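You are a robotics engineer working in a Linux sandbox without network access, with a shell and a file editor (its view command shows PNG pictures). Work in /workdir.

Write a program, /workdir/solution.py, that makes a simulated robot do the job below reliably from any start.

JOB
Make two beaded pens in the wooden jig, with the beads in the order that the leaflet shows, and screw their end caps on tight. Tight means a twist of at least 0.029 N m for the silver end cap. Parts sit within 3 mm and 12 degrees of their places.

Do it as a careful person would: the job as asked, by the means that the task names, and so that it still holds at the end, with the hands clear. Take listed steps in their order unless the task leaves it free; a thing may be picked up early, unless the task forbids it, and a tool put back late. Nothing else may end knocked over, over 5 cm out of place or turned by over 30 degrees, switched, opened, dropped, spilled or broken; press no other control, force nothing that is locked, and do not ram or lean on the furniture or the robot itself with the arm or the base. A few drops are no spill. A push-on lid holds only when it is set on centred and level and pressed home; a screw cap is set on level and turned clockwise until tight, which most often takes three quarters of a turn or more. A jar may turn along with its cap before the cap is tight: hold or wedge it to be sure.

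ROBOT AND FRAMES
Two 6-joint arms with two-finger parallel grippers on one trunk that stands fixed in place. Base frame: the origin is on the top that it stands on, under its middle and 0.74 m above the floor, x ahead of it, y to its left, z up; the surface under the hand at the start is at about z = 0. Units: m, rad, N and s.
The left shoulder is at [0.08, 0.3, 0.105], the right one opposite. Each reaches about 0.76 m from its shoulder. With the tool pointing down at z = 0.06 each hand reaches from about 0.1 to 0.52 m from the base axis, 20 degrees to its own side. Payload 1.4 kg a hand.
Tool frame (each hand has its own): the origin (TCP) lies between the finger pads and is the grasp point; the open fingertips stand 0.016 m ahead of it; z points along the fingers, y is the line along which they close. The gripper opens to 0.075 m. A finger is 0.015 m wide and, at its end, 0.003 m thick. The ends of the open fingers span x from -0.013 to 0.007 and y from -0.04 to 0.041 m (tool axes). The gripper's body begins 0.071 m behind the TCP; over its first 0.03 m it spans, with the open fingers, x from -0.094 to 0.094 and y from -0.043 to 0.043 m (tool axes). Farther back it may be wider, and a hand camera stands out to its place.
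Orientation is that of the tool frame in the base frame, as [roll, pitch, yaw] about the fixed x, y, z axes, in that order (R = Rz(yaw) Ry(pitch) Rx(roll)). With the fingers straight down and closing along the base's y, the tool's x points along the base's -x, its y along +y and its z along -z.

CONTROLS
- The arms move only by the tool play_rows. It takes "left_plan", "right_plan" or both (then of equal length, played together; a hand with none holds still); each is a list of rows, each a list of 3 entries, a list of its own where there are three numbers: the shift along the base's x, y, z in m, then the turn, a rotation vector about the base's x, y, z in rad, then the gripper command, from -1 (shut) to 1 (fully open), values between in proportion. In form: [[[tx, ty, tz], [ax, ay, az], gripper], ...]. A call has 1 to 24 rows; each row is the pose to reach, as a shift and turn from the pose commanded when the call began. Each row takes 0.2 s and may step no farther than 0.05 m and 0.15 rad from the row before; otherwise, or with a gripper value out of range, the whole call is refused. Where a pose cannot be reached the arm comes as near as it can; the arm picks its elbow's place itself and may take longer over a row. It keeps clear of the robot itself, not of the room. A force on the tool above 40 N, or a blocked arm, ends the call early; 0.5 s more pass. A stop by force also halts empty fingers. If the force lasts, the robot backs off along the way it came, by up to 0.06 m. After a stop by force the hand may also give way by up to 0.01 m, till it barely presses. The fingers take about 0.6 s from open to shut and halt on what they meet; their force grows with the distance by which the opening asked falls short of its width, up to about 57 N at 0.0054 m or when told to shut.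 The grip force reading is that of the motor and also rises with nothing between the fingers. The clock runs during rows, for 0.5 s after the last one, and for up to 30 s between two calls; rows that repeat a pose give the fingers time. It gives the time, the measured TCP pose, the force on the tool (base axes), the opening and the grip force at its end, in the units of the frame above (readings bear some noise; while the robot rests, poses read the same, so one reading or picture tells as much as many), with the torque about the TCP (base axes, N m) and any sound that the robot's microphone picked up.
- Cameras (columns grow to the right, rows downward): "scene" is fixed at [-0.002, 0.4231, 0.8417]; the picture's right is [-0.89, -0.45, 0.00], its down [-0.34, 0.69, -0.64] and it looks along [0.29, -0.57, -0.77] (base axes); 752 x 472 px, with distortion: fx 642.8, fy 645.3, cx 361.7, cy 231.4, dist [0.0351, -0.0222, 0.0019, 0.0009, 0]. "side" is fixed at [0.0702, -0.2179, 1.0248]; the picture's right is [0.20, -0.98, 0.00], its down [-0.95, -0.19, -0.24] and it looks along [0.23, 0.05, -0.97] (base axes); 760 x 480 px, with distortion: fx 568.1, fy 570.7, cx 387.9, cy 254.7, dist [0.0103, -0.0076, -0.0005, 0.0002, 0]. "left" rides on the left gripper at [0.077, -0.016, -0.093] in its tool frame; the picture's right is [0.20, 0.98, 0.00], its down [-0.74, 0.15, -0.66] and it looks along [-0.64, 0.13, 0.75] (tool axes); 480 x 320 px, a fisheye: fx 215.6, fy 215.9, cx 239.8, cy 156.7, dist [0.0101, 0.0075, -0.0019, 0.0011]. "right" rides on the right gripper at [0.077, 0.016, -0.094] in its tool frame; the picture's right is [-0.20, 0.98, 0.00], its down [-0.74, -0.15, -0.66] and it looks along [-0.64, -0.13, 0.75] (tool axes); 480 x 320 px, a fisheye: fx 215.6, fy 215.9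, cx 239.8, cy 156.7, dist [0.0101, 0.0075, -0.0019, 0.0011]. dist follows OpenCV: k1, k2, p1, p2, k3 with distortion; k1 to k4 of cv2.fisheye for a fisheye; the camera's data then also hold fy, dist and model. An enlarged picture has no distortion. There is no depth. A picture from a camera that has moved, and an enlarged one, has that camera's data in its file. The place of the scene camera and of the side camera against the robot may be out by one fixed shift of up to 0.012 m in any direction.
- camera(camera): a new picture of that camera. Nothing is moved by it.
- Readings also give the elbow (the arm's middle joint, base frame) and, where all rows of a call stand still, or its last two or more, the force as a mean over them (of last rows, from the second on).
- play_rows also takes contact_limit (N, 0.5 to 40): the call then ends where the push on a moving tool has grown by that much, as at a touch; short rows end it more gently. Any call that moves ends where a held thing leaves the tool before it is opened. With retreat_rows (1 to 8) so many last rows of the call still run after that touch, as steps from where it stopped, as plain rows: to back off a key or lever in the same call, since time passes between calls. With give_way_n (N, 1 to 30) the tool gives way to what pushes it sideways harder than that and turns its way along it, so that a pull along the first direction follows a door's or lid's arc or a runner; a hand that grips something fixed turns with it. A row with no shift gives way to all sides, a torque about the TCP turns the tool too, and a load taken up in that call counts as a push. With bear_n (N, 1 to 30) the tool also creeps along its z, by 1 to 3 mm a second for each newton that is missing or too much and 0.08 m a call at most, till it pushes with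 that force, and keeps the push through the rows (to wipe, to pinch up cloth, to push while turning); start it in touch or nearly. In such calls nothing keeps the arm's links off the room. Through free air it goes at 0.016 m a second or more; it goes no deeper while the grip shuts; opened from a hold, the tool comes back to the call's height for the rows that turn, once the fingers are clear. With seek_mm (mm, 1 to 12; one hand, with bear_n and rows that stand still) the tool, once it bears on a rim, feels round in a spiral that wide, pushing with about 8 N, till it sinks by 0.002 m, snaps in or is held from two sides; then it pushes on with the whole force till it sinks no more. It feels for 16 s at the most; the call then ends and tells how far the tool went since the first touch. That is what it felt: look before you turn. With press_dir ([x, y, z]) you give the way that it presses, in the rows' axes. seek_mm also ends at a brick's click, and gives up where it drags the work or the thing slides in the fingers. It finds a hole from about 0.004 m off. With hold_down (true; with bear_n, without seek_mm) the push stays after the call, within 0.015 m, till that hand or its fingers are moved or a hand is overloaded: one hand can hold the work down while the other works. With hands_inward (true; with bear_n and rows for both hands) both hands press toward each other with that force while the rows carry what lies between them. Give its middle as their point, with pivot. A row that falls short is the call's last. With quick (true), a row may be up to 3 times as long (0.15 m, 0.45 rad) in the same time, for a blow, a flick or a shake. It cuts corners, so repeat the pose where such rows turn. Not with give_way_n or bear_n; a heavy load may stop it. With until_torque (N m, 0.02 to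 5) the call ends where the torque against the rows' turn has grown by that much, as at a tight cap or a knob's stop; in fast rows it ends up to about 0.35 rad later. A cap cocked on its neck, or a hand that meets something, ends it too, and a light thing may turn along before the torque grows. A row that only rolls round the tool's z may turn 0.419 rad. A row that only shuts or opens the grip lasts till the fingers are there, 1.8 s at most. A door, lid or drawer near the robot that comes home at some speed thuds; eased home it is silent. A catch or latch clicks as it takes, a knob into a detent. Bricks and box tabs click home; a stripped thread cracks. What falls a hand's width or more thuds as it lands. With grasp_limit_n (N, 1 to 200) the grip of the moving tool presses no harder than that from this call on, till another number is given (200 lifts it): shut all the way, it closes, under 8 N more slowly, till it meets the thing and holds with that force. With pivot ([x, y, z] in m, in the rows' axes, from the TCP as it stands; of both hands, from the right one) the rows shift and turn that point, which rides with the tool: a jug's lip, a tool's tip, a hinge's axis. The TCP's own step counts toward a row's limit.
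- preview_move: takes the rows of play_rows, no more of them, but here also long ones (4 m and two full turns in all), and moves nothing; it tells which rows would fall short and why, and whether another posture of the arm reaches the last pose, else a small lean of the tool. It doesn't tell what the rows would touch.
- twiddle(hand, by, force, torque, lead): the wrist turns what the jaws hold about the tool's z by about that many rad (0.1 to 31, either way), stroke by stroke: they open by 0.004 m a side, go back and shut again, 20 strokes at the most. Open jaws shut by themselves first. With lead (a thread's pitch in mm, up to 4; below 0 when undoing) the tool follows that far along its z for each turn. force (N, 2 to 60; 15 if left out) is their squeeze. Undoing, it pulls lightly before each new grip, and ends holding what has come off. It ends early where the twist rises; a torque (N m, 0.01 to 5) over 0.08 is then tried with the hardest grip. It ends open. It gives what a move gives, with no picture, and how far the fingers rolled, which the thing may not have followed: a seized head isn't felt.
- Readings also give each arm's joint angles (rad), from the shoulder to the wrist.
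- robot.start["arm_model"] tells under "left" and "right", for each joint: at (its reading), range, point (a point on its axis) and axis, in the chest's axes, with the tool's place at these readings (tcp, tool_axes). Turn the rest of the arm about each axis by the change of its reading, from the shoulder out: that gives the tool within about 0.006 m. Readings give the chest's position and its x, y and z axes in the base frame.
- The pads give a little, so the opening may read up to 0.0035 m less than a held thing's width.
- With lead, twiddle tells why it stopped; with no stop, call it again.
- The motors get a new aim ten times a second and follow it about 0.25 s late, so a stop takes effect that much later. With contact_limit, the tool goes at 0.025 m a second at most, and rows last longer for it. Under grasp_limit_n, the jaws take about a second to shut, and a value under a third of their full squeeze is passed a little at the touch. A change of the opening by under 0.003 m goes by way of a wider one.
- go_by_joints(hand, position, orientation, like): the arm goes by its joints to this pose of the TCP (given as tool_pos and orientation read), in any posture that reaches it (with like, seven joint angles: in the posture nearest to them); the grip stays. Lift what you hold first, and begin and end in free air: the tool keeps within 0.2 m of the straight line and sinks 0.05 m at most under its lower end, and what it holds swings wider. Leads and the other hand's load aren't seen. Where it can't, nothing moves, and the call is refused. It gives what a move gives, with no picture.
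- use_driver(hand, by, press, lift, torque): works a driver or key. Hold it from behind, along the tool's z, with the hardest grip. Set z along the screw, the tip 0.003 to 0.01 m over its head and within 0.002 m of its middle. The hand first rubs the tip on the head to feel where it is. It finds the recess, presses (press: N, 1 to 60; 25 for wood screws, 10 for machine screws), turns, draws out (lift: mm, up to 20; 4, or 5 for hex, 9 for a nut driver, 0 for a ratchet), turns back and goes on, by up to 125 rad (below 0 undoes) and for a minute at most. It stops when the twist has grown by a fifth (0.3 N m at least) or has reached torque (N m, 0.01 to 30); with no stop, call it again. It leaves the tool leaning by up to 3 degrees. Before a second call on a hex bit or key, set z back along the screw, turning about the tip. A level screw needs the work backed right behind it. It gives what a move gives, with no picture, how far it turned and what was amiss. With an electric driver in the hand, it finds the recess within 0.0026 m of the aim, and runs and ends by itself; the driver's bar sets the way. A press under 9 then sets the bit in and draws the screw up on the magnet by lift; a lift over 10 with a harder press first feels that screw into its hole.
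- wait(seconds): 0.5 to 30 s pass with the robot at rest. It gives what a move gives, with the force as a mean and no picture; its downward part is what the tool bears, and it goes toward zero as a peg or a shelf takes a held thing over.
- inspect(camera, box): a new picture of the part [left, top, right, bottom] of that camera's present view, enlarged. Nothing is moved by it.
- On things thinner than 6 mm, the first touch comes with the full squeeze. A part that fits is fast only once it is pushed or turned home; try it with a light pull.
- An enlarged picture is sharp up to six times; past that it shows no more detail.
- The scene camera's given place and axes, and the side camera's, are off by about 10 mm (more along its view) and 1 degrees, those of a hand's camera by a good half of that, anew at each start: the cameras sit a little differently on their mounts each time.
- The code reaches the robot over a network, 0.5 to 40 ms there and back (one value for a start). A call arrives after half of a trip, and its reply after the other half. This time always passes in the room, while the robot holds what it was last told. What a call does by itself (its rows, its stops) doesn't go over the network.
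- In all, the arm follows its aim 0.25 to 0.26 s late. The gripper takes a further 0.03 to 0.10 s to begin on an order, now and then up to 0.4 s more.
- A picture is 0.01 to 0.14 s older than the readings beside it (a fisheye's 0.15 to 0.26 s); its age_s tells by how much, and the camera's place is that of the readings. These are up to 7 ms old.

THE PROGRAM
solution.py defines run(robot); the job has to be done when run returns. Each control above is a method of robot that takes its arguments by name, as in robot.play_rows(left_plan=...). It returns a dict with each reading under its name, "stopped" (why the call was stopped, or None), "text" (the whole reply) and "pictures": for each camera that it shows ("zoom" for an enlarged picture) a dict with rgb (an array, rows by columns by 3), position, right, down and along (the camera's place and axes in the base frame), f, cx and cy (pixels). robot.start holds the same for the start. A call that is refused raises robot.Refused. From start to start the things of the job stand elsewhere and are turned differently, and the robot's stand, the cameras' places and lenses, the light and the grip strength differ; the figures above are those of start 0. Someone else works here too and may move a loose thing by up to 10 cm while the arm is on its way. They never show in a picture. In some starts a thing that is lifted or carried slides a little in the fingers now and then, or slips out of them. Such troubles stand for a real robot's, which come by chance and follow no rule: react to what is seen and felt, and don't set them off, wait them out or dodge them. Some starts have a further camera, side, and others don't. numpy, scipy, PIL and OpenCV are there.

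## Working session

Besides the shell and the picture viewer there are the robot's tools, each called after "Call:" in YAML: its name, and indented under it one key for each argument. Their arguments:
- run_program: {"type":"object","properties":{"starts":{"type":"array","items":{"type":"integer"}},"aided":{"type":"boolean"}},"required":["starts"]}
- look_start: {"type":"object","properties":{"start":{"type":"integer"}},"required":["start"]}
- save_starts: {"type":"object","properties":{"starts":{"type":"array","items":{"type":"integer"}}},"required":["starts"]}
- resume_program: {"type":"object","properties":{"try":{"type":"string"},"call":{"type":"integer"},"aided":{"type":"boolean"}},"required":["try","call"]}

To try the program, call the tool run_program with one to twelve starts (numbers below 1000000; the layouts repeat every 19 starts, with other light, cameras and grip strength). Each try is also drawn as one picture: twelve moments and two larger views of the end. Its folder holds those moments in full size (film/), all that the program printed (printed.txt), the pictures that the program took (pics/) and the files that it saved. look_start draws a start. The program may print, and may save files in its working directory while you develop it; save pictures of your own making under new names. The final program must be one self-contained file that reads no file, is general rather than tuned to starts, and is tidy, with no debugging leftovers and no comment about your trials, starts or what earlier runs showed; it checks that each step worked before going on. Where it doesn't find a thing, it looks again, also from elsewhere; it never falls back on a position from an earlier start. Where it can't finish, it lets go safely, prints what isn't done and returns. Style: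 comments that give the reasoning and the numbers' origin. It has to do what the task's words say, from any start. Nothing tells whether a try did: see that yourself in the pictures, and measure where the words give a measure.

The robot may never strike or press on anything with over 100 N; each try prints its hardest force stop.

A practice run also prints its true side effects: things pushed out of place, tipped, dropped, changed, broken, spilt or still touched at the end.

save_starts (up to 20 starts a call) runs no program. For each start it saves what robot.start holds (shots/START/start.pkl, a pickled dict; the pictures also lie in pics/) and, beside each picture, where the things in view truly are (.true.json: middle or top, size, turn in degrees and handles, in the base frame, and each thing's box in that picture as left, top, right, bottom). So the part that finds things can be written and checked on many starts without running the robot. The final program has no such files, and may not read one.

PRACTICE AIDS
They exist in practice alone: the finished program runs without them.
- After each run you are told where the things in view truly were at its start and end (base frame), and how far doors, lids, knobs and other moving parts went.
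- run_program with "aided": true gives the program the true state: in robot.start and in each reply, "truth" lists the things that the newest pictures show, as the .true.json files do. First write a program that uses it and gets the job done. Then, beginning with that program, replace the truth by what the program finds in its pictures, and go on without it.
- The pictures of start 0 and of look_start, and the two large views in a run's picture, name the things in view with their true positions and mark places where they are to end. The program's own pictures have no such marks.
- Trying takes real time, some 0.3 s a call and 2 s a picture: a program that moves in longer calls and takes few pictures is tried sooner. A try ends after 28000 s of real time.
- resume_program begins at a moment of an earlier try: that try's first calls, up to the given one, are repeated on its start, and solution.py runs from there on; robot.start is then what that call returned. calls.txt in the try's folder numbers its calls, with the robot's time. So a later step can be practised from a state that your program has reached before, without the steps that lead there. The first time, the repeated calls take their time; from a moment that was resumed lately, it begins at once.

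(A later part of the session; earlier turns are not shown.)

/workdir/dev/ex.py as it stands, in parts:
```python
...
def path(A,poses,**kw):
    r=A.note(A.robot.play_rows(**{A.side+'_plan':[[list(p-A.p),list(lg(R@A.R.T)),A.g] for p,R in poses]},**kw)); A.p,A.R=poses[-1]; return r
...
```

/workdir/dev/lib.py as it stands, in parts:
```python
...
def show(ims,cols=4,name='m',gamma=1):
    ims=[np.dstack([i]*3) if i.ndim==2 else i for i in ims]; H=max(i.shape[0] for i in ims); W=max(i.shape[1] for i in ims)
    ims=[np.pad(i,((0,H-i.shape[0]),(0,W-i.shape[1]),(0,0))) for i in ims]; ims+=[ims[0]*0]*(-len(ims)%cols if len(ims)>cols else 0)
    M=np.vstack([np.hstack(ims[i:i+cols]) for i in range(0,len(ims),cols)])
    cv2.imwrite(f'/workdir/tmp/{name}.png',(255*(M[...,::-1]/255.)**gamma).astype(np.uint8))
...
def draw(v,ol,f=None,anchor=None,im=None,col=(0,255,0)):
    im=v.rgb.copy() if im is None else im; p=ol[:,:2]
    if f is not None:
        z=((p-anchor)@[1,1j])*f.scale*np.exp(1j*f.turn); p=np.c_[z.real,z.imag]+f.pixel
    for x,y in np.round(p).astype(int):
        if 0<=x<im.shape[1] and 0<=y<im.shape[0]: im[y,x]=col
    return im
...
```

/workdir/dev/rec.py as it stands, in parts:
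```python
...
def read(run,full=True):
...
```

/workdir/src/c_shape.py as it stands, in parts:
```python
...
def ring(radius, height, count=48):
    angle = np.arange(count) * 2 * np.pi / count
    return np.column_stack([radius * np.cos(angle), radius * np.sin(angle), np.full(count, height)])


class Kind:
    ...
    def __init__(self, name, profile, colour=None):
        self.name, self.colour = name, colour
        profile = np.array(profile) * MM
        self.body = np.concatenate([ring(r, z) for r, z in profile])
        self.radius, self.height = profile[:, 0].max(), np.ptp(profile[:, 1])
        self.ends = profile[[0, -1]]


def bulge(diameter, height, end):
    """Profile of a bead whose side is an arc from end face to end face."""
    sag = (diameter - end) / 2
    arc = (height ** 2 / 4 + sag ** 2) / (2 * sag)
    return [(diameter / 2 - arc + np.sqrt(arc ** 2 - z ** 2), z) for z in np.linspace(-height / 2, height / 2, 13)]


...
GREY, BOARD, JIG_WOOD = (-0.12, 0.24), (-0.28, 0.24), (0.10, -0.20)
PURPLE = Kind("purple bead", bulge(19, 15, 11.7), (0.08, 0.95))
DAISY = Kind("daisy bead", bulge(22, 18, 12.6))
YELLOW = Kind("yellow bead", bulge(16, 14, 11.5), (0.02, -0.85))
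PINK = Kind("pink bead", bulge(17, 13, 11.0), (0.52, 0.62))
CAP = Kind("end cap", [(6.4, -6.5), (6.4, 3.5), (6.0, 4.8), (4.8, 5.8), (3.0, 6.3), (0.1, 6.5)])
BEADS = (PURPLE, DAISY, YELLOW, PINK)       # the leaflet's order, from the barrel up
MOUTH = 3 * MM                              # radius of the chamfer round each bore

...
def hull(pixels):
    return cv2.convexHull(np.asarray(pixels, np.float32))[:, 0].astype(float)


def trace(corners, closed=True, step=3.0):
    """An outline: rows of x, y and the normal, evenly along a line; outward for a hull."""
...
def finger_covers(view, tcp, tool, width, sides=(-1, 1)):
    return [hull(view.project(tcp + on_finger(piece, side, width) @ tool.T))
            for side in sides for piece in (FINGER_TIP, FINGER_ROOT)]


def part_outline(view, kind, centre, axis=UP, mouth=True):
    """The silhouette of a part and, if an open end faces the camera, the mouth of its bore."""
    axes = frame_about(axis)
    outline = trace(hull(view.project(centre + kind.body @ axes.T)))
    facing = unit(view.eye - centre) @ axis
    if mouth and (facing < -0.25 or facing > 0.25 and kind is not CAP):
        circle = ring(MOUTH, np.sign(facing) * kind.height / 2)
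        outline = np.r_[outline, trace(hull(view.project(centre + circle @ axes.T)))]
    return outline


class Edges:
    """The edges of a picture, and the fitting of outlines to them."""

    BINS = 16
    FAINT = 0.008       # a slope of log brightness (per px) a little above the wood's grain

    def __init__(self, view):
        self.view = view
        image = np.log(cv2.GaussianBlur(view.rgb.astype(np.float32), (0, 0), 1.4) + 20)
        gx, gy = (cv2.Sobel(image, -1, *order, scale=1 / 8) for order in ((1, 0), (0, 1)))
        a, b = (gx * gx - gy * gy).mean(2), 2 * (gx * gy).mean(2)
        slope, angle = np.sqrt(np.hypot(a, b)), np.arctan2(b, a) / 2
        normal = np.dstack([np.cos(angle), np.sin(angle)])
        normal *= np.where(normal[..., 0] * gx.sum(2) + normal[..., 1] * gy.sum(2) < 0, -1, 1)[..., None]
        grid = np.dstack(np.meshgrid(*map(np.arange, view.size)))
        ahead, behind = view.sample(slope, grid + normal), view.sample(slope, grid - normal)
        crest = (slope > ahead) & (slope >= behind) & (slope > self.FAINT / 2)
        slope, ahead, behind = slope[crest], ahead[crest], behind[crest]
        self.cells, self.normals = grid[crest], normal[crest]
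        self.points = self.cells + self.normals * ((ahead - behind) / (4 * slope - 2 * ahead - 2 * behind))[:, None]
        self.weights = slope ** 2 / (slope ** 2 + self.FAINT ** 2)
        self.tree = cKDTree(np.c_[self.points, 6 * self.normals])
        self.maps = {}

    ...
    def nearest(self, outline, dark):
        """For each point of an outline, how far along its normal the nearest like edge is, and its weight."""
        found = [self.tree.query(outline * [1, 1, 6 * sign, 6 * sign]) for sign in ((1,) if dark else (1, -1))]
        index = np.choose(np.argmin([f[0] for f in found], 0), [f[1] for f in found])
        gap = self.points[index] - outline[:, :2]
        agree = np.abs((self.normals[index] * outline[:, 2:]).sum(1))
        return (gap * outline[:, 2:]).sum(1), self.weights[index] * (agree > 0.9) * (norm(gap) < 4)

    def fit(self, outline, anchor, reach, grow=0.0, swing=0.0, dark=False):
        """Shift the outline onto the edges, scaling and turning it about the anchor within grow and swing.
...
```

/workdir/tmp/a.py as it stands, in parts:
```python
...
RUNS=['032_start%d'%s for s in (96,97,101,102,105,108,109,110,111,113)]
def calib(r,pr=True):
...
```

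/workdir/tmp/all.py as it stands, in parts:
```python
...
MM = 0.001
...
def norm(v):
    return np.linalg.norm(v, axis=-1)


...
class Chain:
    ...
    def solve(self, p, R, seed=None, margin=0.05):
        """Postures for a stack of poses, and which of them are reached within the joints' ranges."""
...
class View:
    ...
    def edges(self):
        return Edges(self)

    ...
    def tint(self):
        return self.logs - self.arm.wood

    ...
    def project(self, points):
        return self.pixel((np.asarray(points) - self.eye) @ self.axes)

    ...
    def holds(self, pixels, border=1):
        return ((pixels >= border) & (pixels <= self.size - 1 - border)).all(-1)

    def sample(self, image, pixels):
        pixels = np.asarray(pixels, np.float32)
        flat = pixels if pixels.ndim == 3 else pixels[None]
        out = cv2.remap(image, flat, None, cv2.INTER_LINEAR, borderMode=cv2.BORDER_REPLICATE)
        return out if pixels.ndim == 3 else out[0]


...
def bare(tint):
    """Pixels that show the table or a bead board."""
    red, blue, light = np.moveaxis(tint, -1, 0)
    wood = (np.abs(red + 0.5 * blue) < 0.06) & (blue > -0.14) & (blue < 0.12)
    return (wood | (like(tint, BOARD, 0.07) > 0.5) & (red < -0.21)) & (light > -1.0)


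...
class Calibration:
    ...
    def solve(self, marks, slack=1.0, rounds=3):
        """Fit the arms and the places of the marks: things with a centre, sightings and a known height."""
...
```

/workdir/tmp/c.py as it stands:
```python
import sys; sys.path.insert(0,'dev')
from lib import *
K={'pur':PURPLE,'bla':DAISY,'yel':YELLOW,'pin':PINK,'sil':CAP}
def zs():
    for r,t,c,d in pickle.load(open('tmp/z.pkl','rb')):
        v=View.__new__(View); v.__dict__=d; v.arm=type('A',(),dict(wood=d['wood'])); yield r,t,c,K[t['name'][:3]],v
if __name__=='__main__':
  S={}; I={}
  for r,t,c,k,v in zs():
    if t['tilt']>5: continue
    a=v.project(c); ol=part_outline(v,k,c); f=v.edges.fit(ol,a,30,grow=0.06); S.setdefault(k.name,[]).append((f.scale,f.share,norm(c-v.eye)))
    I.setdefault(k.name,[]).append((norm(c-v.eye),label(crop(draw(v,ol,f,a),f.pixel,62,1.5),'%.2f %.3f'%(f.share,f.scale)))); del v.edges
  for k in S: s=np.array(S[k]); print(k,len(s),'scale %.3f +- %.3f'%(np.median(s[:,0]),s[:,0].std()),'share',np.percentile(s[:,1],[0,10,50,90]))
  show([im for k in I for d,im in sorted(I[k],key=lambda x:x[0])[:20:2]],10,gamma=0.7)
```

View /workdir/tmp/m.png

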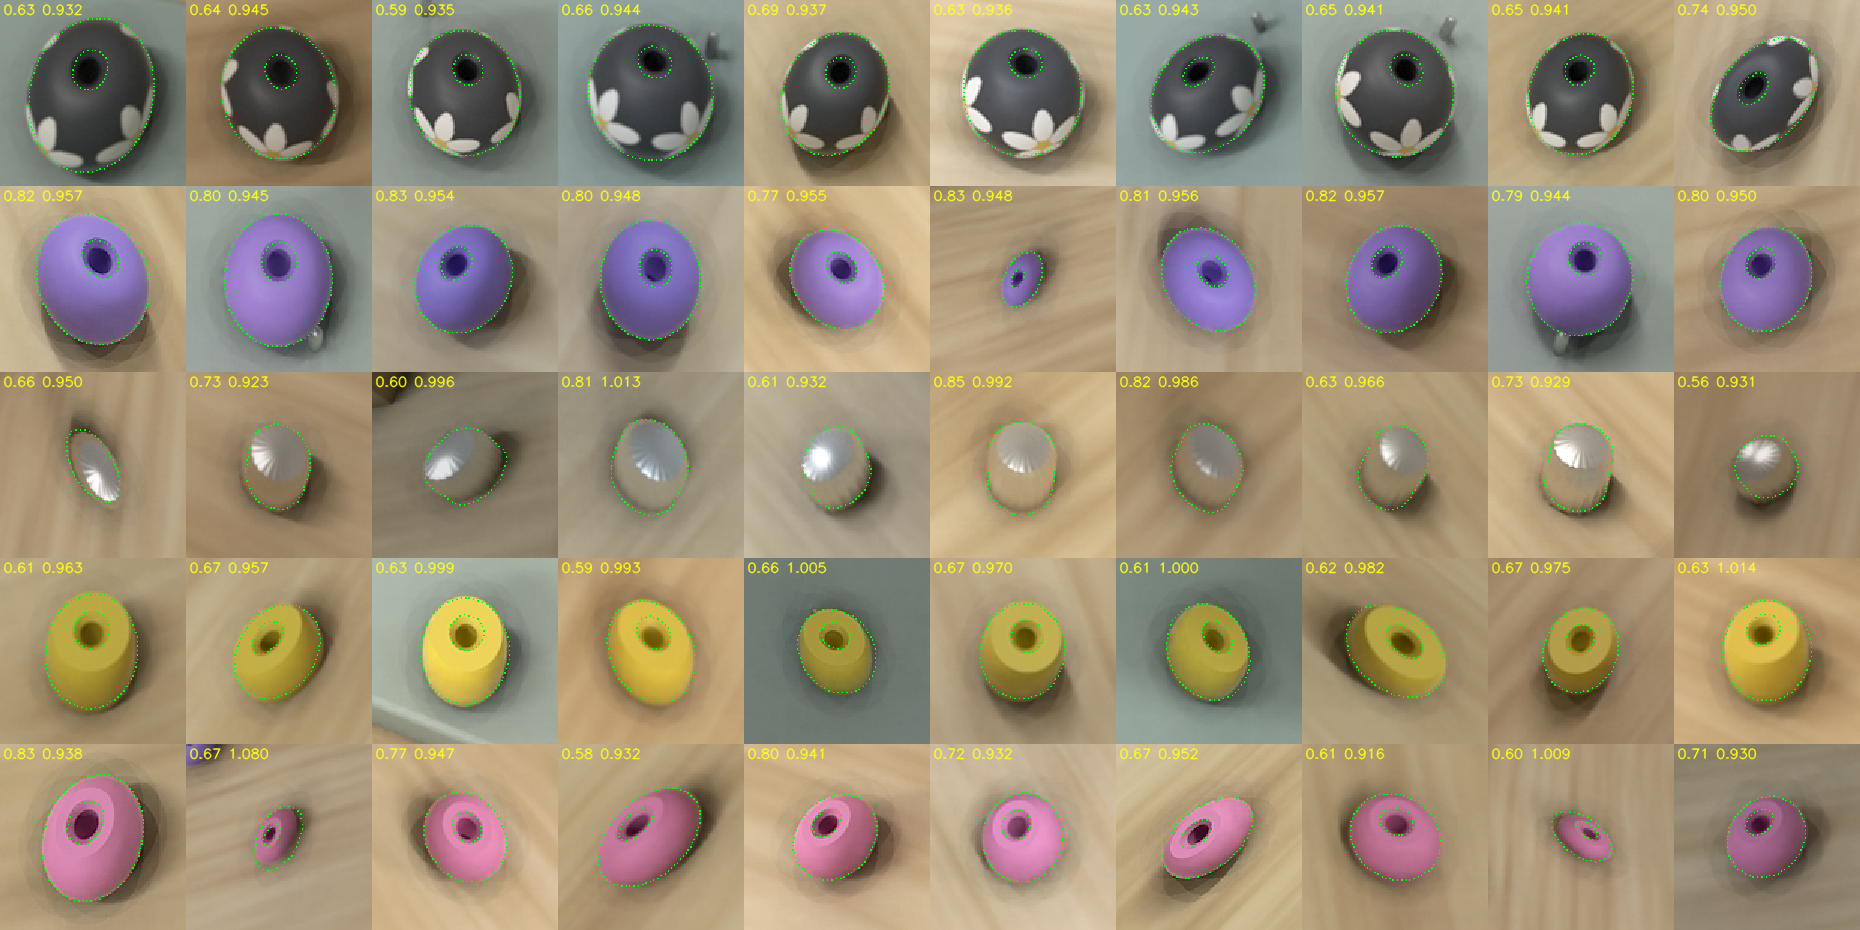

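```bash
cd /workdir && python3 - <<'E'
p='/workdir/src/c_shape.py'; s=open(p).read()
s=s.replace('''        image = np.log(cv2.GaussianBlur(view.rgb.astype(np.float32), (0, 0), 1.4) + 20)
        gx, gy = (cv2.Sobel(image, -1, *order, scale=1 / 8) for order in ((1, 0), (0, 1)))
''','''        image = cv2.GaussianBlur(view.rgb.astype(np.float32), (0, 0), 1.4)
        light = cv2.blur(image, (41, 41)) + 20
        gx, gy = (cv2.Sobel(image, -1, *order, scale=1 / 8) / light for order in ((1, 0), (0, 1)))
''').replace("a slope of log brightness (per px)","a relative slope of brightness (per px)")
s=s.replace('''ring(MOUTH, np.sign(facing) * kind.height / 2)''','''ring(BORE, np.sign(facing) * (kind.height / 2 - CHAMFER))''')
s=s.replace("MOUTH = 3 * MM                              # radius of the chamfer round each bore","BORE, CHAMFER = 2 * MM, 0.8 * MM            # a bore's radius, and how far down its straight part begins")
open(p,'w').write(s)
E
cat > tmp/d.py <<'E'
import sys; sys.path.insert(0,'tmp')
from c import *; import lib
from scipy.optimize import minimize
Z=[z for z in zs() if z[1]['tilt']<5 and z[4].focal[0]>750]
def cap(d,h,a,b,c,e): return [(d/2-e,-h/2),(d/2,-h/2+e),(d/2,h/2-a-b),(c,h/2-b),(c*0.6,h/2-b*0.36),(0.1,h/2)]
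for k,x0,mk in ((PURPLE,[18,15,9],bulge),(DAISY,[20.8,18,10],bulge),(YELLOW,[15.6,14,12],bulge),(PINK,[16,13,9.3],bulge),(CAP,[12.6,13,1.5,1.2,5,0.3],cap)):
    zz=sorted([z for z in Z if z[3] is k],key=lambda z:norm(z[2]-z[4].eye)/z[4].focal[0])[:30]; x=np.array(x0,float)
    for it in range(3):
        k.__init__(k.name,mk(*x)); F=[v.edges.fit(part_outline(v,k,c,mouth=False),v.project(c),30,grow=0.0) for r,t,c,_,v in zz]
        def cost(x,mouth=False):
            kk=k; kk.__init__(k.name,mk(*x)); tot=0
            for (r,t,c,_,v),f in zip(zz,F):
                ol=part_outline(v,k,c,mouth=False); ol[:,:2]+=f.pixel-v.project(c); g,w=v.edges.nearest(ol,False)
                for _ in range(2):
                    ww=w/(1+g**2); ol[:,:2]+=np.linalg.solve(ol[:,2:].T*ww@ol[:,2:]+np.eye(2)*.1,ol[:,2:].T@(ww*g)); g,w=v.edges.nearest(ol,False)
                tot-=np.mean(w*np.exp(-(g/1.2)**2))
            return tot/len(zz)+0.002*((x-x0)**2).sum()
        so=minimize(cost,x,method='Nelder-Mead',options=dict(maxfev=60,initial_simplex=np.r_[x[None],x+np.eye(len(x))*0.4])); x=so.x
    k.__init__(k.name,mk(*x)); print(k.name,x,so.fun,'range',norm(zz[0][2]-zz[0][4].eye),norm(zz[-1][2]-zz[-1][4].eye))
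    if k is not CAP:
        out=[]
        for b in (1.7,1.9,2.1,2.3,2.7,3,3.3):
            row=[]
            for ch in (0,0.4,0.8,1.2,1.6):
                tot=0
                for (r,t,c,_,v),f in zip(zz,F):
                    ol=trace(hull(v.project(c+ring(b*MM,k.height/2-ch*MM)))); ol[:,:2]+=f.pixel-v.project(c); g,w=v.edges.nearest(ol,False); tot+=np.mean(w*np.exp(-(g/1.2)**2))/len(zz)
                out.append((round(tot,2),b,ch))
        print(sorted(out)[::-1][:4])
    for z in zz: del z[4].edges
E
python3 tmp/d.py
```

```text
purple bead [17.98 14.7   9.23] -0.8869478059184537 range 0.3102902157185143 0.3755154681870645
[(np.float64(0.75), 1.9, 1.2), (np.float64(0.74), 1.9, 0.8), (np.float64(0.73), 2.1, 1.2), (np.float64(0.69), 2.1, 0.8)]
daisy bead [20.85 17.69 10.36] -0.7320479073960099 range 0.3060453339254763 0.4151095462825597
[(np.float64(0.74), 2.1, 0.8), (np.float64(0.71), 1.9, 0.8), (np.float64(0.62), 2.1, 1.2), (np.float64(0.58), 2.1, 0.4)]
yellow bead [14.98 14.18 12.62] -0.8119513808647396 range 0.3263821871246823 0.3292984760979759
[(np.float64(0.78), 2.1, 1.2), (np.float64(0.76), 1.9, 1.2), (np.float64(0.75), 1.9, 0.8), (np.float64(0.7), 2.1, 0.8)]
pink bead [15.87 12.46  9.34] -0.7596884136247867 range 0.33010099751648425 0.3196319534489848
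[(np.float64(0.75), 1.9, 0.8), (np.float64(0.71), 1.9, 1.2), (np.float64(0.7), 2.1, 1.2), (np.float64(0.7), 2.1, 0.8)]
end cap [12.66 12.99  2.11  1.39  5.3  -0.45] -0.590323437029899 range 0.35710558388642927 0.3629509882186428
```

```bash
cd /workdir && python3 - <<'E'
p='/workdir/src/c_shape.py'; s=open(p).read()
s=s.replace("bulge(19, 15, 11.7)","bulge(18, 14.8, 9.2)").replace("bulge(22, 18, 12.6)","bulge(20.9, 17.8, 10.3)").replace("bulge(16, 14, 11.5)","bulge(15, 14.1, 12.6)").replace("bulge(17, 13, 11.0)","bulge(15.9, 12.6, 9.3)")
s=s.replace("[(6.4, -6.5), (6.4, 3.5), (6.0, 4.8), (4.8, 5.8), (3.0, 6.3), (0.1, 6.5)]","[(6.4, -6.5), (6.3, 3.0), (5.3, 5.1), (3.2, 6.0), (0.1, 6.5)]").replace("0.8 * MM  ","1.0 * MM  ")
open(p,'w').write(s)
E
cat > tmp/b.py <<'E'
import sys,os; sys.path.insert(0,'tmp')
from a import *
ims=[]
for r in (RUNS[1],RUNS[4]):
    rig,V,W,P,FV,cal=calib(r,False)
    X,Y=np.meshgrid(np.arange(0.75,-0.03,-0.002),np.arange(0.62,-0.55,-0.002),indexing='ij'); G=np.dstack([X,Y,X*0+0.008])
    C=[];Wt=[];B=[]
    for v in W:
        m=np.ones(v.size[::-1],np.uint8)
        for c in finger_covers(v,v.tcp,v.tool,v.width): cv2.fillConvexPoly(m,c.astype(int),0)
        m[v.rgb.max(2)<8]=0; m=cv2.erode(m,np.ones((5,5)),borderValue=0)
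        px=v.project(G); d=G-v.eye; w=v.sample(m.astype(np.float32),px)*v.holds(px)*(0.3/norm(d))**3; C.append(v.sample(v.tint(),px)); Wt.append(w); B.append(v.sample(bare(v.tint()).astype(np.float32),px))
    C=np.array(C);Wt=np.array(Wt);B=np.array(B)
    M=(C*Wt[...,None]).sum(0)/(Wt.sum(0)[...,None]+1e-9)+[0.15,-0.3,5.0]
    ims+=[np.clip(np.exp(np.dstack([M[...,0]+M[...,2],M[...,2],M[...,1]+M[...,2]])),0,255).astype(np.uint8),((B*Wt).sum(0)/(Wt.sum(0)+1e-9)*255).astype(np.uint8)]
    v=W[4]; im=v.rgb.copy(); im[bare(v.tint())]//=2
    for c in finger_covers(v,v.tcp,v.tool,v.width): draw(v,trace(c),im=im)
    ims.append(im[::-1,::-1])
show(ims,3)
E
python3 tmp/b.py
```

```text
(no output)
```

View /workdir/tmp/m.png

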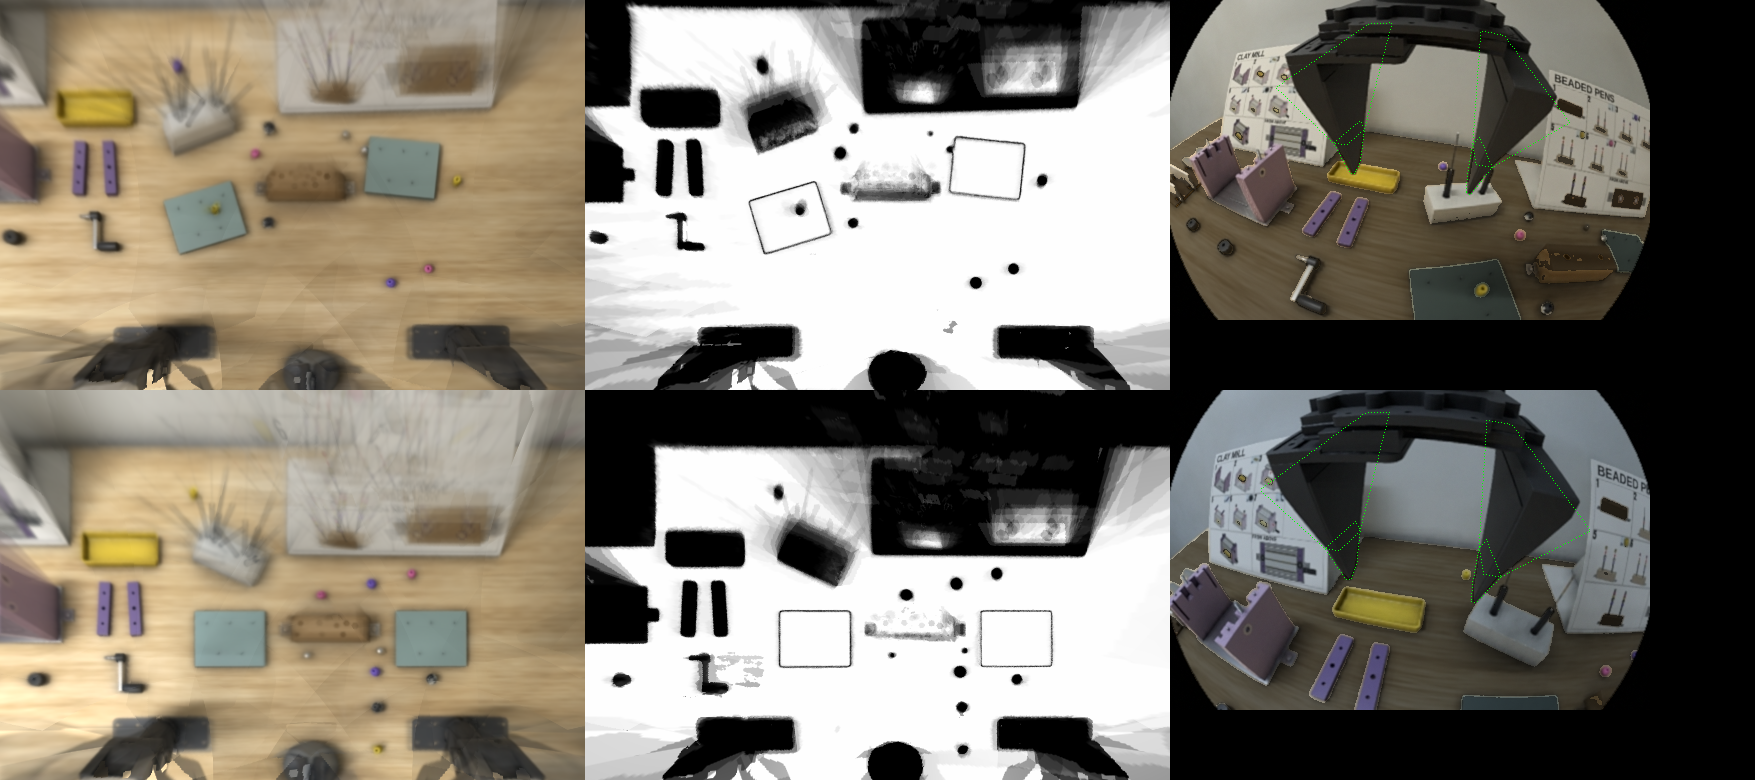

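```bash
cd /workdir; ls; wc -l src/*.py dev/*.py; cat src/a_geom.py src/b_arm.py
```

```text
__pycache__
dev
pics
runs
shots
solution.py
src
start0
tmp
  152 src/a_geom.py
  216 src/b_arm.py
  184 src/c_shape.py
  153 src/d_calib.py
   53 dev/an1.py
  160 dev/ex.py
   31 dev/kin.py
   41 dev/lib.py
   18 dev/mont.py
   21 dev/ortho.py
   10 dev/plot.py
   44 dev/rec.py
   29 dev/rect.py
    8 dev/wide.py
 1120 total
"""Make two beaded pens in the jig: blanks, purple, daisy, yellow and pink beads, end caps.

The arms read several degrees wrong and their joints stick, so the program first calibrates
them against the beads lying on the table, and then fits every part under the eyes of both
hand cameras: one hand carries the part, the other watches from the side.
Lengths are in metres and angles in radians; MM turns millimetres into metres.
"""
import copy
import itertools
from collections import namedtuple
from functools import cached_property

import cv2
import numpy as np
from scipy import ndimage
from scipy.spatial import cKDTree
from scipy.spatial.transform import Rotation

MM = 0.001
EX, EY, UP = np.eye(3)


class Trouble(Exception):
    """A step did not work out; the caller tries again or gives the job up."""


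# ---------------------------------------------------------------- geometry

def norm(v):
    return np.linalg.norm(v, axis=-1)


def unit(v):
    return np.asarray(v, float) / (norm(v)[..., None] + 1e-12)


def turn(vector):
    return Rotation.from_rotvec(vector).as_matrix()


def turn_of(matrix):
    return Rotation.from_matrix(matrix).as_rotvec()


def heading(yaw):
    return np.array([np.cos(yaw), np.sin(yaw), 0.0])


def bearing(v):
    return np.arctan2(v[..., 1], v[..., 0])


def wrap(angle):
    return (angle + np.pi) % (2 * np.pi) - np.pi


def level(v):
    return np.asarray(v) * [1.0, 1.0, 0.0]


def attitude(yaw, tilt, roll=0.0):
    """Tool axes with the fingers leaning by tilt from straight down toward the heading yaw."""
    return turn(UP * yaw) @ turn(-EY * tilt) @ np.diag([-1.0, 1.0, -1.0]) @ turn(UP * roll)


def frame_about(axis, toward=EX):
    """Axes whose z is the given one and whose x lies as near to `toward` as it can."""
    z = unit(axis)
    y = np.cross(z, toward)
    y = unit(y if norm(y) > 0.1 else np.cross(z, np.roll(toward, 1)))
    return np.column_stack([np.cross(y, z), y, z])


class Chain:
    """Kinematics of one arm, for one posture or a stack of them."""

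    JOINTS = [0, 1, 3, 4, 5, 6]     # of the seven angles that are read, the third is a dummy

    def __init__(self, start, side):
        model = start["arm_model"][side]
        chest, axes = np.array(start["chest position"]), np.array(start["chest axes"])
        self.rest = np.array(model["at"])[self.JOINTS]
        self.low, self.high = np.array(model["range"])[self.JOINTS].T
        self.points = np.array(model["point"])[self.JOINTS] @ axes + chest
        self.axes = unit(np.array(model["axis"])[self.JOINTS] @ axes)
        self.tcp = np.array(model["tcp"]) @ axes + chest
        self.tool = turn(turn_of((np.array(model["tool_axes"]) @ axes).T))
        self.skew = np.array([np.cross(np.eye(3), a) for a in self.axes])
        self.base = level(self.points[0])

    def moved(self, shift, lean):
        """The same arm on a base that is shifted and leans."""
        other, R = copy.copy(self), turn(lean)
        other.points, other.tcp = ((p - self.base) @ R.T + self.base + shift for p in (self.points, self.tcp))
        other.axes, other.tool, other.skew = self.axes @ R.T, R @ self.tool, R @ self.skew @ R.T
        return other

    def forward(self, q):
        """TCP, tool axes, and each joint's place and axis."""
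        angle = (np.asarray(q) - self.rest)[..., None, None]
        step = np.eye(3) + np.sin(angle) * self.skew + (1 - np.cos(angle)) * (self.skew @ self.skew)
        R, at = step[..., 0, :, :], np.broadcast_to(self.points[0], np.shape(q)[:-1] + (3,))
        places, axes = [at], [R @ self.axes[0]]
        for j in range(1, 6):
            at = at + R @ (self.points[j] - self.points[j - 1])
            R = R @ step[..., j, :, :]
            places.append(at)
            axes.append(R @ self.axes[j])
        return at + R @ (self.tcp - self.points[5]), R @ self.tool, np.stack(places, -2), np.stack(axes, -2)

    def pose(self, q):
        return self.forward(q)[:2]

    def jacobian(self, q, point=np.zeros(3)):
        """Pose of a point of the tool, and its shift and turn for each joint."""
        p, R, places, axes = self.forward(q)
        p = p + R @ point
        return p, R, np.concatenate([np.cross(axes, p[..., None, :] - places), axes], -1).swapaxes(-1, -2)

    def solve(self, p, R, seed=None, margin=0.05):
        """Postures for a stack of poses, and which of them are reached within the joints' ranges."""
        p, R = np.reshape(p, (-1, 3)), np.reshape(R, (-1, 3, 3))
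        q = np.tile(self.rest if seed is None else seed, (len(p), 1))
        if seed is None:
            # The first joint aims at the wrist; the last makes up the rest of the heading.
            wrist = p + R @ (self.tool.T @ (self.points[5] - self.tcp + 0.055 * UP))
            swing = wrap(bearing(wrist - self.base) - bearing(self.points[5] - self.base))
            roll = wrap(bearing(R[:, :, 1]) - bearing(self.tool[:, 1]) - swing)
            q[:, 0] += swing * np.sign(self.axes[0, 2])
            q[:, 5] += roll * np.sign(self.axes[5, 2])
        weight = np.array([1, 1, 1, 0.2, 0.2, 0.2])
        for _ in range(30):
            q = np.clip(q, self.low + margin, self.high - margin)
            now, axes, J = self.jacobian(q)
            error = np.c_[p - now, turn_of(R @ axes.swapaxes(1, 2))] * weight
            reached = norm(error) < 1e-5
            if reached.all():
                break
            J = J * weight[:, None]
            Jt = J.swapaxes(1, 2)
            step = np.linalg.solve(Jt @ J + 1e-5 * np.eye(6), Jt @ error[..., None])[..., 0]
            q = q + step * np.minimum(1, 0.4 / (np.abs(step).max(1, keepdims=True) + 1e-12))
        return q, reached

    def gravity(self, q):
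        """Gravity's torque on each joint (kg m), for rough masses of upper arm, forearm and hand."""
        p, R, places, axes = self.forward(q)
        lumps = ((1.3, (places[..., 1, :] + places[..., 2, :]) / 2, 2),
                 (1.0, (places[..., 2, :] + places[..., 3, :]) / 2, 3),
                 (1.0, p + R @ [-0.04, 0.0, -0.14], 6))
        return sum(mass * (np.cross(at[..., None, :] - places, -UP) * axes).sum(-1) * (np.arange(6) < borne)
                   for mass, at, borne in lumps)


# ---------------------------------------------------------------- pictures

class View:
    """One picture of a hand camera, placed by the arm's calibration."""

    def __init__(self, arm, picture):
        self.arm, self.q, self.width = arm, arm.q, arm.width
        self.rgb = np.ascontiguousarray(picture["rgb"])
        self.size = np.array(self.rgb.shape[1::-1])
        self.focal = np.array([picture["f"], picture.get("fy", picture["f"])])
        self.centre = np.array([picture["cx"], picture["cy"]])
        self.fisheye = picture["dist"] if picture.get("model") == "fisheye" else None
        self.place()

    def place(self):
        self.tcp, self.tool = self.arm.pose(self.q)
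        self.eye, self.axes = self.arm.camera(self.q)

    @cached_property
    def edges(self):
        return Edges(self)

    @cached_property
    def logs(self):
        """log(red / green), log(blue / green) and log(green) of each pixel."""
        r, g, b = cv2.split(np.log(cv2.GaussianBlur(self.rgb.astype(np.float32), (0, 0), 0.7) + 4))
        return np.dstack([r - g, b - g, g])

    def tint(self):
        return self.logs - self.arm.wood

    def bend(self, angle):
        k, t = self.fisheye, angle * angle
        return angle * (1 + t * (k[0] + t * (k[1] + t * (k[2] + t * k[3]))))

    def pixel(self, d):
        """Where a direction, given in the camera's axes, shows."""
        if self.fisheye is None:
            return d[..., :2] / np.maximum(d[..., 2:], 1e-6) * self.focal + self.centre
        off = norm(d[..., :2])[..., None] + 1e-12
        return d[..., :2] / off * self.bend(np.arctan2(off, d[..., 2:])) * self.focal + self.centre

    def project(self, points):
        return self.pixel((np.asarray(points) - self.eye) @ self.axes)

    def direction(self, pixels):
        """The direction of pixels in the camera's axes."""
        xy = (np.asarray(pixels, float) - self.centre) / self.focal
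        if self.fisheye is None:
            return unit(np.concatenate([xy, np.ones_like(xy[..., :1])], -1))
        angle = bent = norm(xy)[..., None] + 1e-12
        for _ in range(6):
            angle = angle * bent / self.bend(angle)
        return np.concatenate([xy / bent * np.sin(angle), np.cos(angle)], -1)

    def ray(self, pixels):
        return self.direction(pixels) @ self.axes.T

    def on_plane(self, pixels, height):
        ray = self.ray(pixels)
        return self.eye + ray * (height - self.eye[2]) / np.minimum(ray[..., 2:], -1e-3)

    def holds(self, pixels, border=1):
        return ((pixels >= border) & (pixels <= self.size - 1 - border)).all(-1)

    def sample(self, image, pixels):
        pixels = np.asarray(pixels, np.float32)
        flat = pixels if pixels.ndim == 3 else pixels[None]
        out = cv2.remap(image, flat, None, cv2.INTER_LINEAR, borderMode=cv2.BORDER_REPLICATE)
        return out if pixels.ndim == 3 else out[0]


# ---------------------------------------------------------------- the arms

OPEN = 0.075
ROW_SHIFT, ROW_TURN = 0.045, 0.14       # a little under the limits of one row
ROWS_PER_CALL = 20                      # keeps a call's whole turn under half a circle
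PLAY = np.array([2.5, 0.4, 0.2, 0.4, 1.3, 0.4]) / 1000      # each link trails its motor by so much


class Arm:
    """One arm. Postures named q are the motors' readings less their play; `true` corrects them."""

    def __init__(self, rig, side):
        self.rig, self.side = rig, side
        start = rig.robot.start
        self.chain = Chain(start, side)
        self.q = self.chain.rest
        self.note(start)
        self.aim, self.jaws = self.q, 1.0
        p, R = self.chain.pose(self.q)
        picture = start["pictures"][side]
        axes = np.column_stack([picture["right"], picture["down"], picture["along"]])
        self.mount = R.T @ (np.array(picture["position"]) - p), turn(turn_of(R.T @ axes))
        self.correct(np.zeros(24))
        self.wide = View(self, picture)
        self.wood = None

    def correct(self, errors):
        """Take on the joints' offsets and flex under gravity, and the shift and turn of camera and base."""
        self.errors, self.offset, self.flex = errors, errors[:6], errors[6:12]
        self.lens, self.lens_axes = self.mount[0] + errors[12:15], turn(errors[15:18]) @ self.mount[1]
        self.model = self.chain.moved(errors[18:21], errors[21:])

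    def note(self, reply):
        """Fuse the joint angles (rounded to 1 mrad) with the pose (0.1 mm and 0.8 mrad of noise)."""
        q = np.array(reply[self.side + "_joint angles"])[Chain.JOINTS]
        p, R, J = self.chain.jacobian(q)
        read = Rotation.from_euler("xyz", reply[self.side + "_orientation"]).as_matrix()
        weight = 1 / np.repeat([0.1 * MM, 0.0008], 3)
        miss = np.r_[reply[self.side + "_tool_pos"] - p, turn_of(read @ R.T)] * weight
        self.motors = q + np.linalg.lstsq(np.r_[J * weight[:, None], np.eye(6) / 0.00035],
                                          np.r_[miss, np.zeros(6)], rcond=None)[0]
        self.q = np.clip(self.q, self.motors - PLAY, self.motors + PLAY)
        self.width = reply[self.side + "_gripper_width"]
        self.force = np.array(reply[self.side + "_contact_force"])

    def true(self, q):
        return q + self.offset + self.flex * self.chain.gravity(q)

    def reading(self, true):
        """What the motors read in a true posture."""
        q = true - self.offset
        return q - self.flex * self.chain.gravity(q - self.flex * self.chain.gravity(q))

    def pose(self, q=None):
        return self.model.pose(self.true(self.q if q is None else q))

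    def camera(self, q=None):
        p, R = self.pose(q)
        return p + R @ self.lens, R @ self.lens_axes

    def look(self):
        self.rig.settle()
        return View(self, self.rig.robot.camera(camera=self.side)["pictures"][self.side])

    def enlarge(self, centre, half):
        """An enlarged picture about a pixel of the wide one."""
        self.rig.settle()
        centre = np.clip(np.round(centre), half, self.wide.size - half)
        box = [int(v) for v in np.r_[centre - half, centre + half]]
        return View(self, self.rig.robot.inspect(camera=self.side, box=box)["pictures"]["zoom"])

    def zoom(self, point, radius):
        """An enlarged picture of what lies within radius of the point; 80 px give the full detail."""
        eye, axes = self.camera()
        half = np.clip(self.wide.focal[0] * radius / norm(point - eye), 40, 150)
        return self.enlarge(self.wide.pixel((point - eye) @ axes), int(half))

    def rows_to(self, waypoints):
        """Postures from the present aim through the waypoints, a row apart."""
        rows, last = [], self.aim
        for q in waypoints:
            for count in itertools.count(1):
                steps = np.linspace(last, q, count + 1)
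                p, R = self.chain.pose(steps)
                if norm(np.diff(p, axis=0)).max() < ROW_SHIFT and \
                        norm(turn_of(R[1:] @ R[:-1].swapaxes(1, 2))).max() < ROW_TURN:
                    break
            rows, last = rows + list(steps[1:]), q
        return rows

    def anchor(self):
        """Rows count from the commanded pose, which no reading tells; going by joints sets it."""
        p, R = self.chain.pose(self.motors)
        self.aim = self.motors
        try:
            self.rig.note(self.rig.robot.go_by_joints(
                hand=self.side, position=p.tolist(), orientation=Rotation.from_matrix(R).as_euler("xyz").tolist()))
        except self.rig.robot.Refused:
            pass


class Rig:
    """Both arms and the calls that move them."""

    def __init__(self, robot):
        self.robot = robot
        self.arms = [Arm(self, side) for side in ("left", "right")]
        self.still = True

    def other(self, arm):
        return self.arms[arm is self.arms[0]]

    def note(self, reply):
        for arm in self.arms:
            arm.note(reply)
        self.still = False
        return reply

    def settle(self):
        """A picture is up to 0.26 s old, and the arm is only just at rest when a move ends."""
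        if not self.still:
            self.note(self.robot.wait(seconds=0.5))
            self.still = True

    def play(self, plans, **options):
        """Move each arm through its waypoints. Returns why it was stopped, or None."""
        plans = {arm: arm.rows_to(waypoints) for arm, waypoints in plans.items()}
        length = max(map(len, plans.values()))
        for first in range(0, length, ROWS_PER_CALL):
            call = {}
            for arm, rows in plans.items():
                rows = np.array(rows + rows[-1:] * (length - len(rows)))[first:first + ROWS_PER_CALL]
                p0, R0 = arm.chain.pose(arm.aim)
                call[arm.side + "_plan"] = [[(p - p0).tolist(), turn_of(R @ R0.T).tolist(), arm.jaws]
                                            for p, R in zip(*arm.chain.pose(rows))]
                arm.aim = rows[-1]
            reply = self.note(self.robot.play_rows(**call, **options))
            if reply["stopped"]:
                for arm in plans:
                    arm.aim = arm.motors
                return reply["stopped"]
        return None
```

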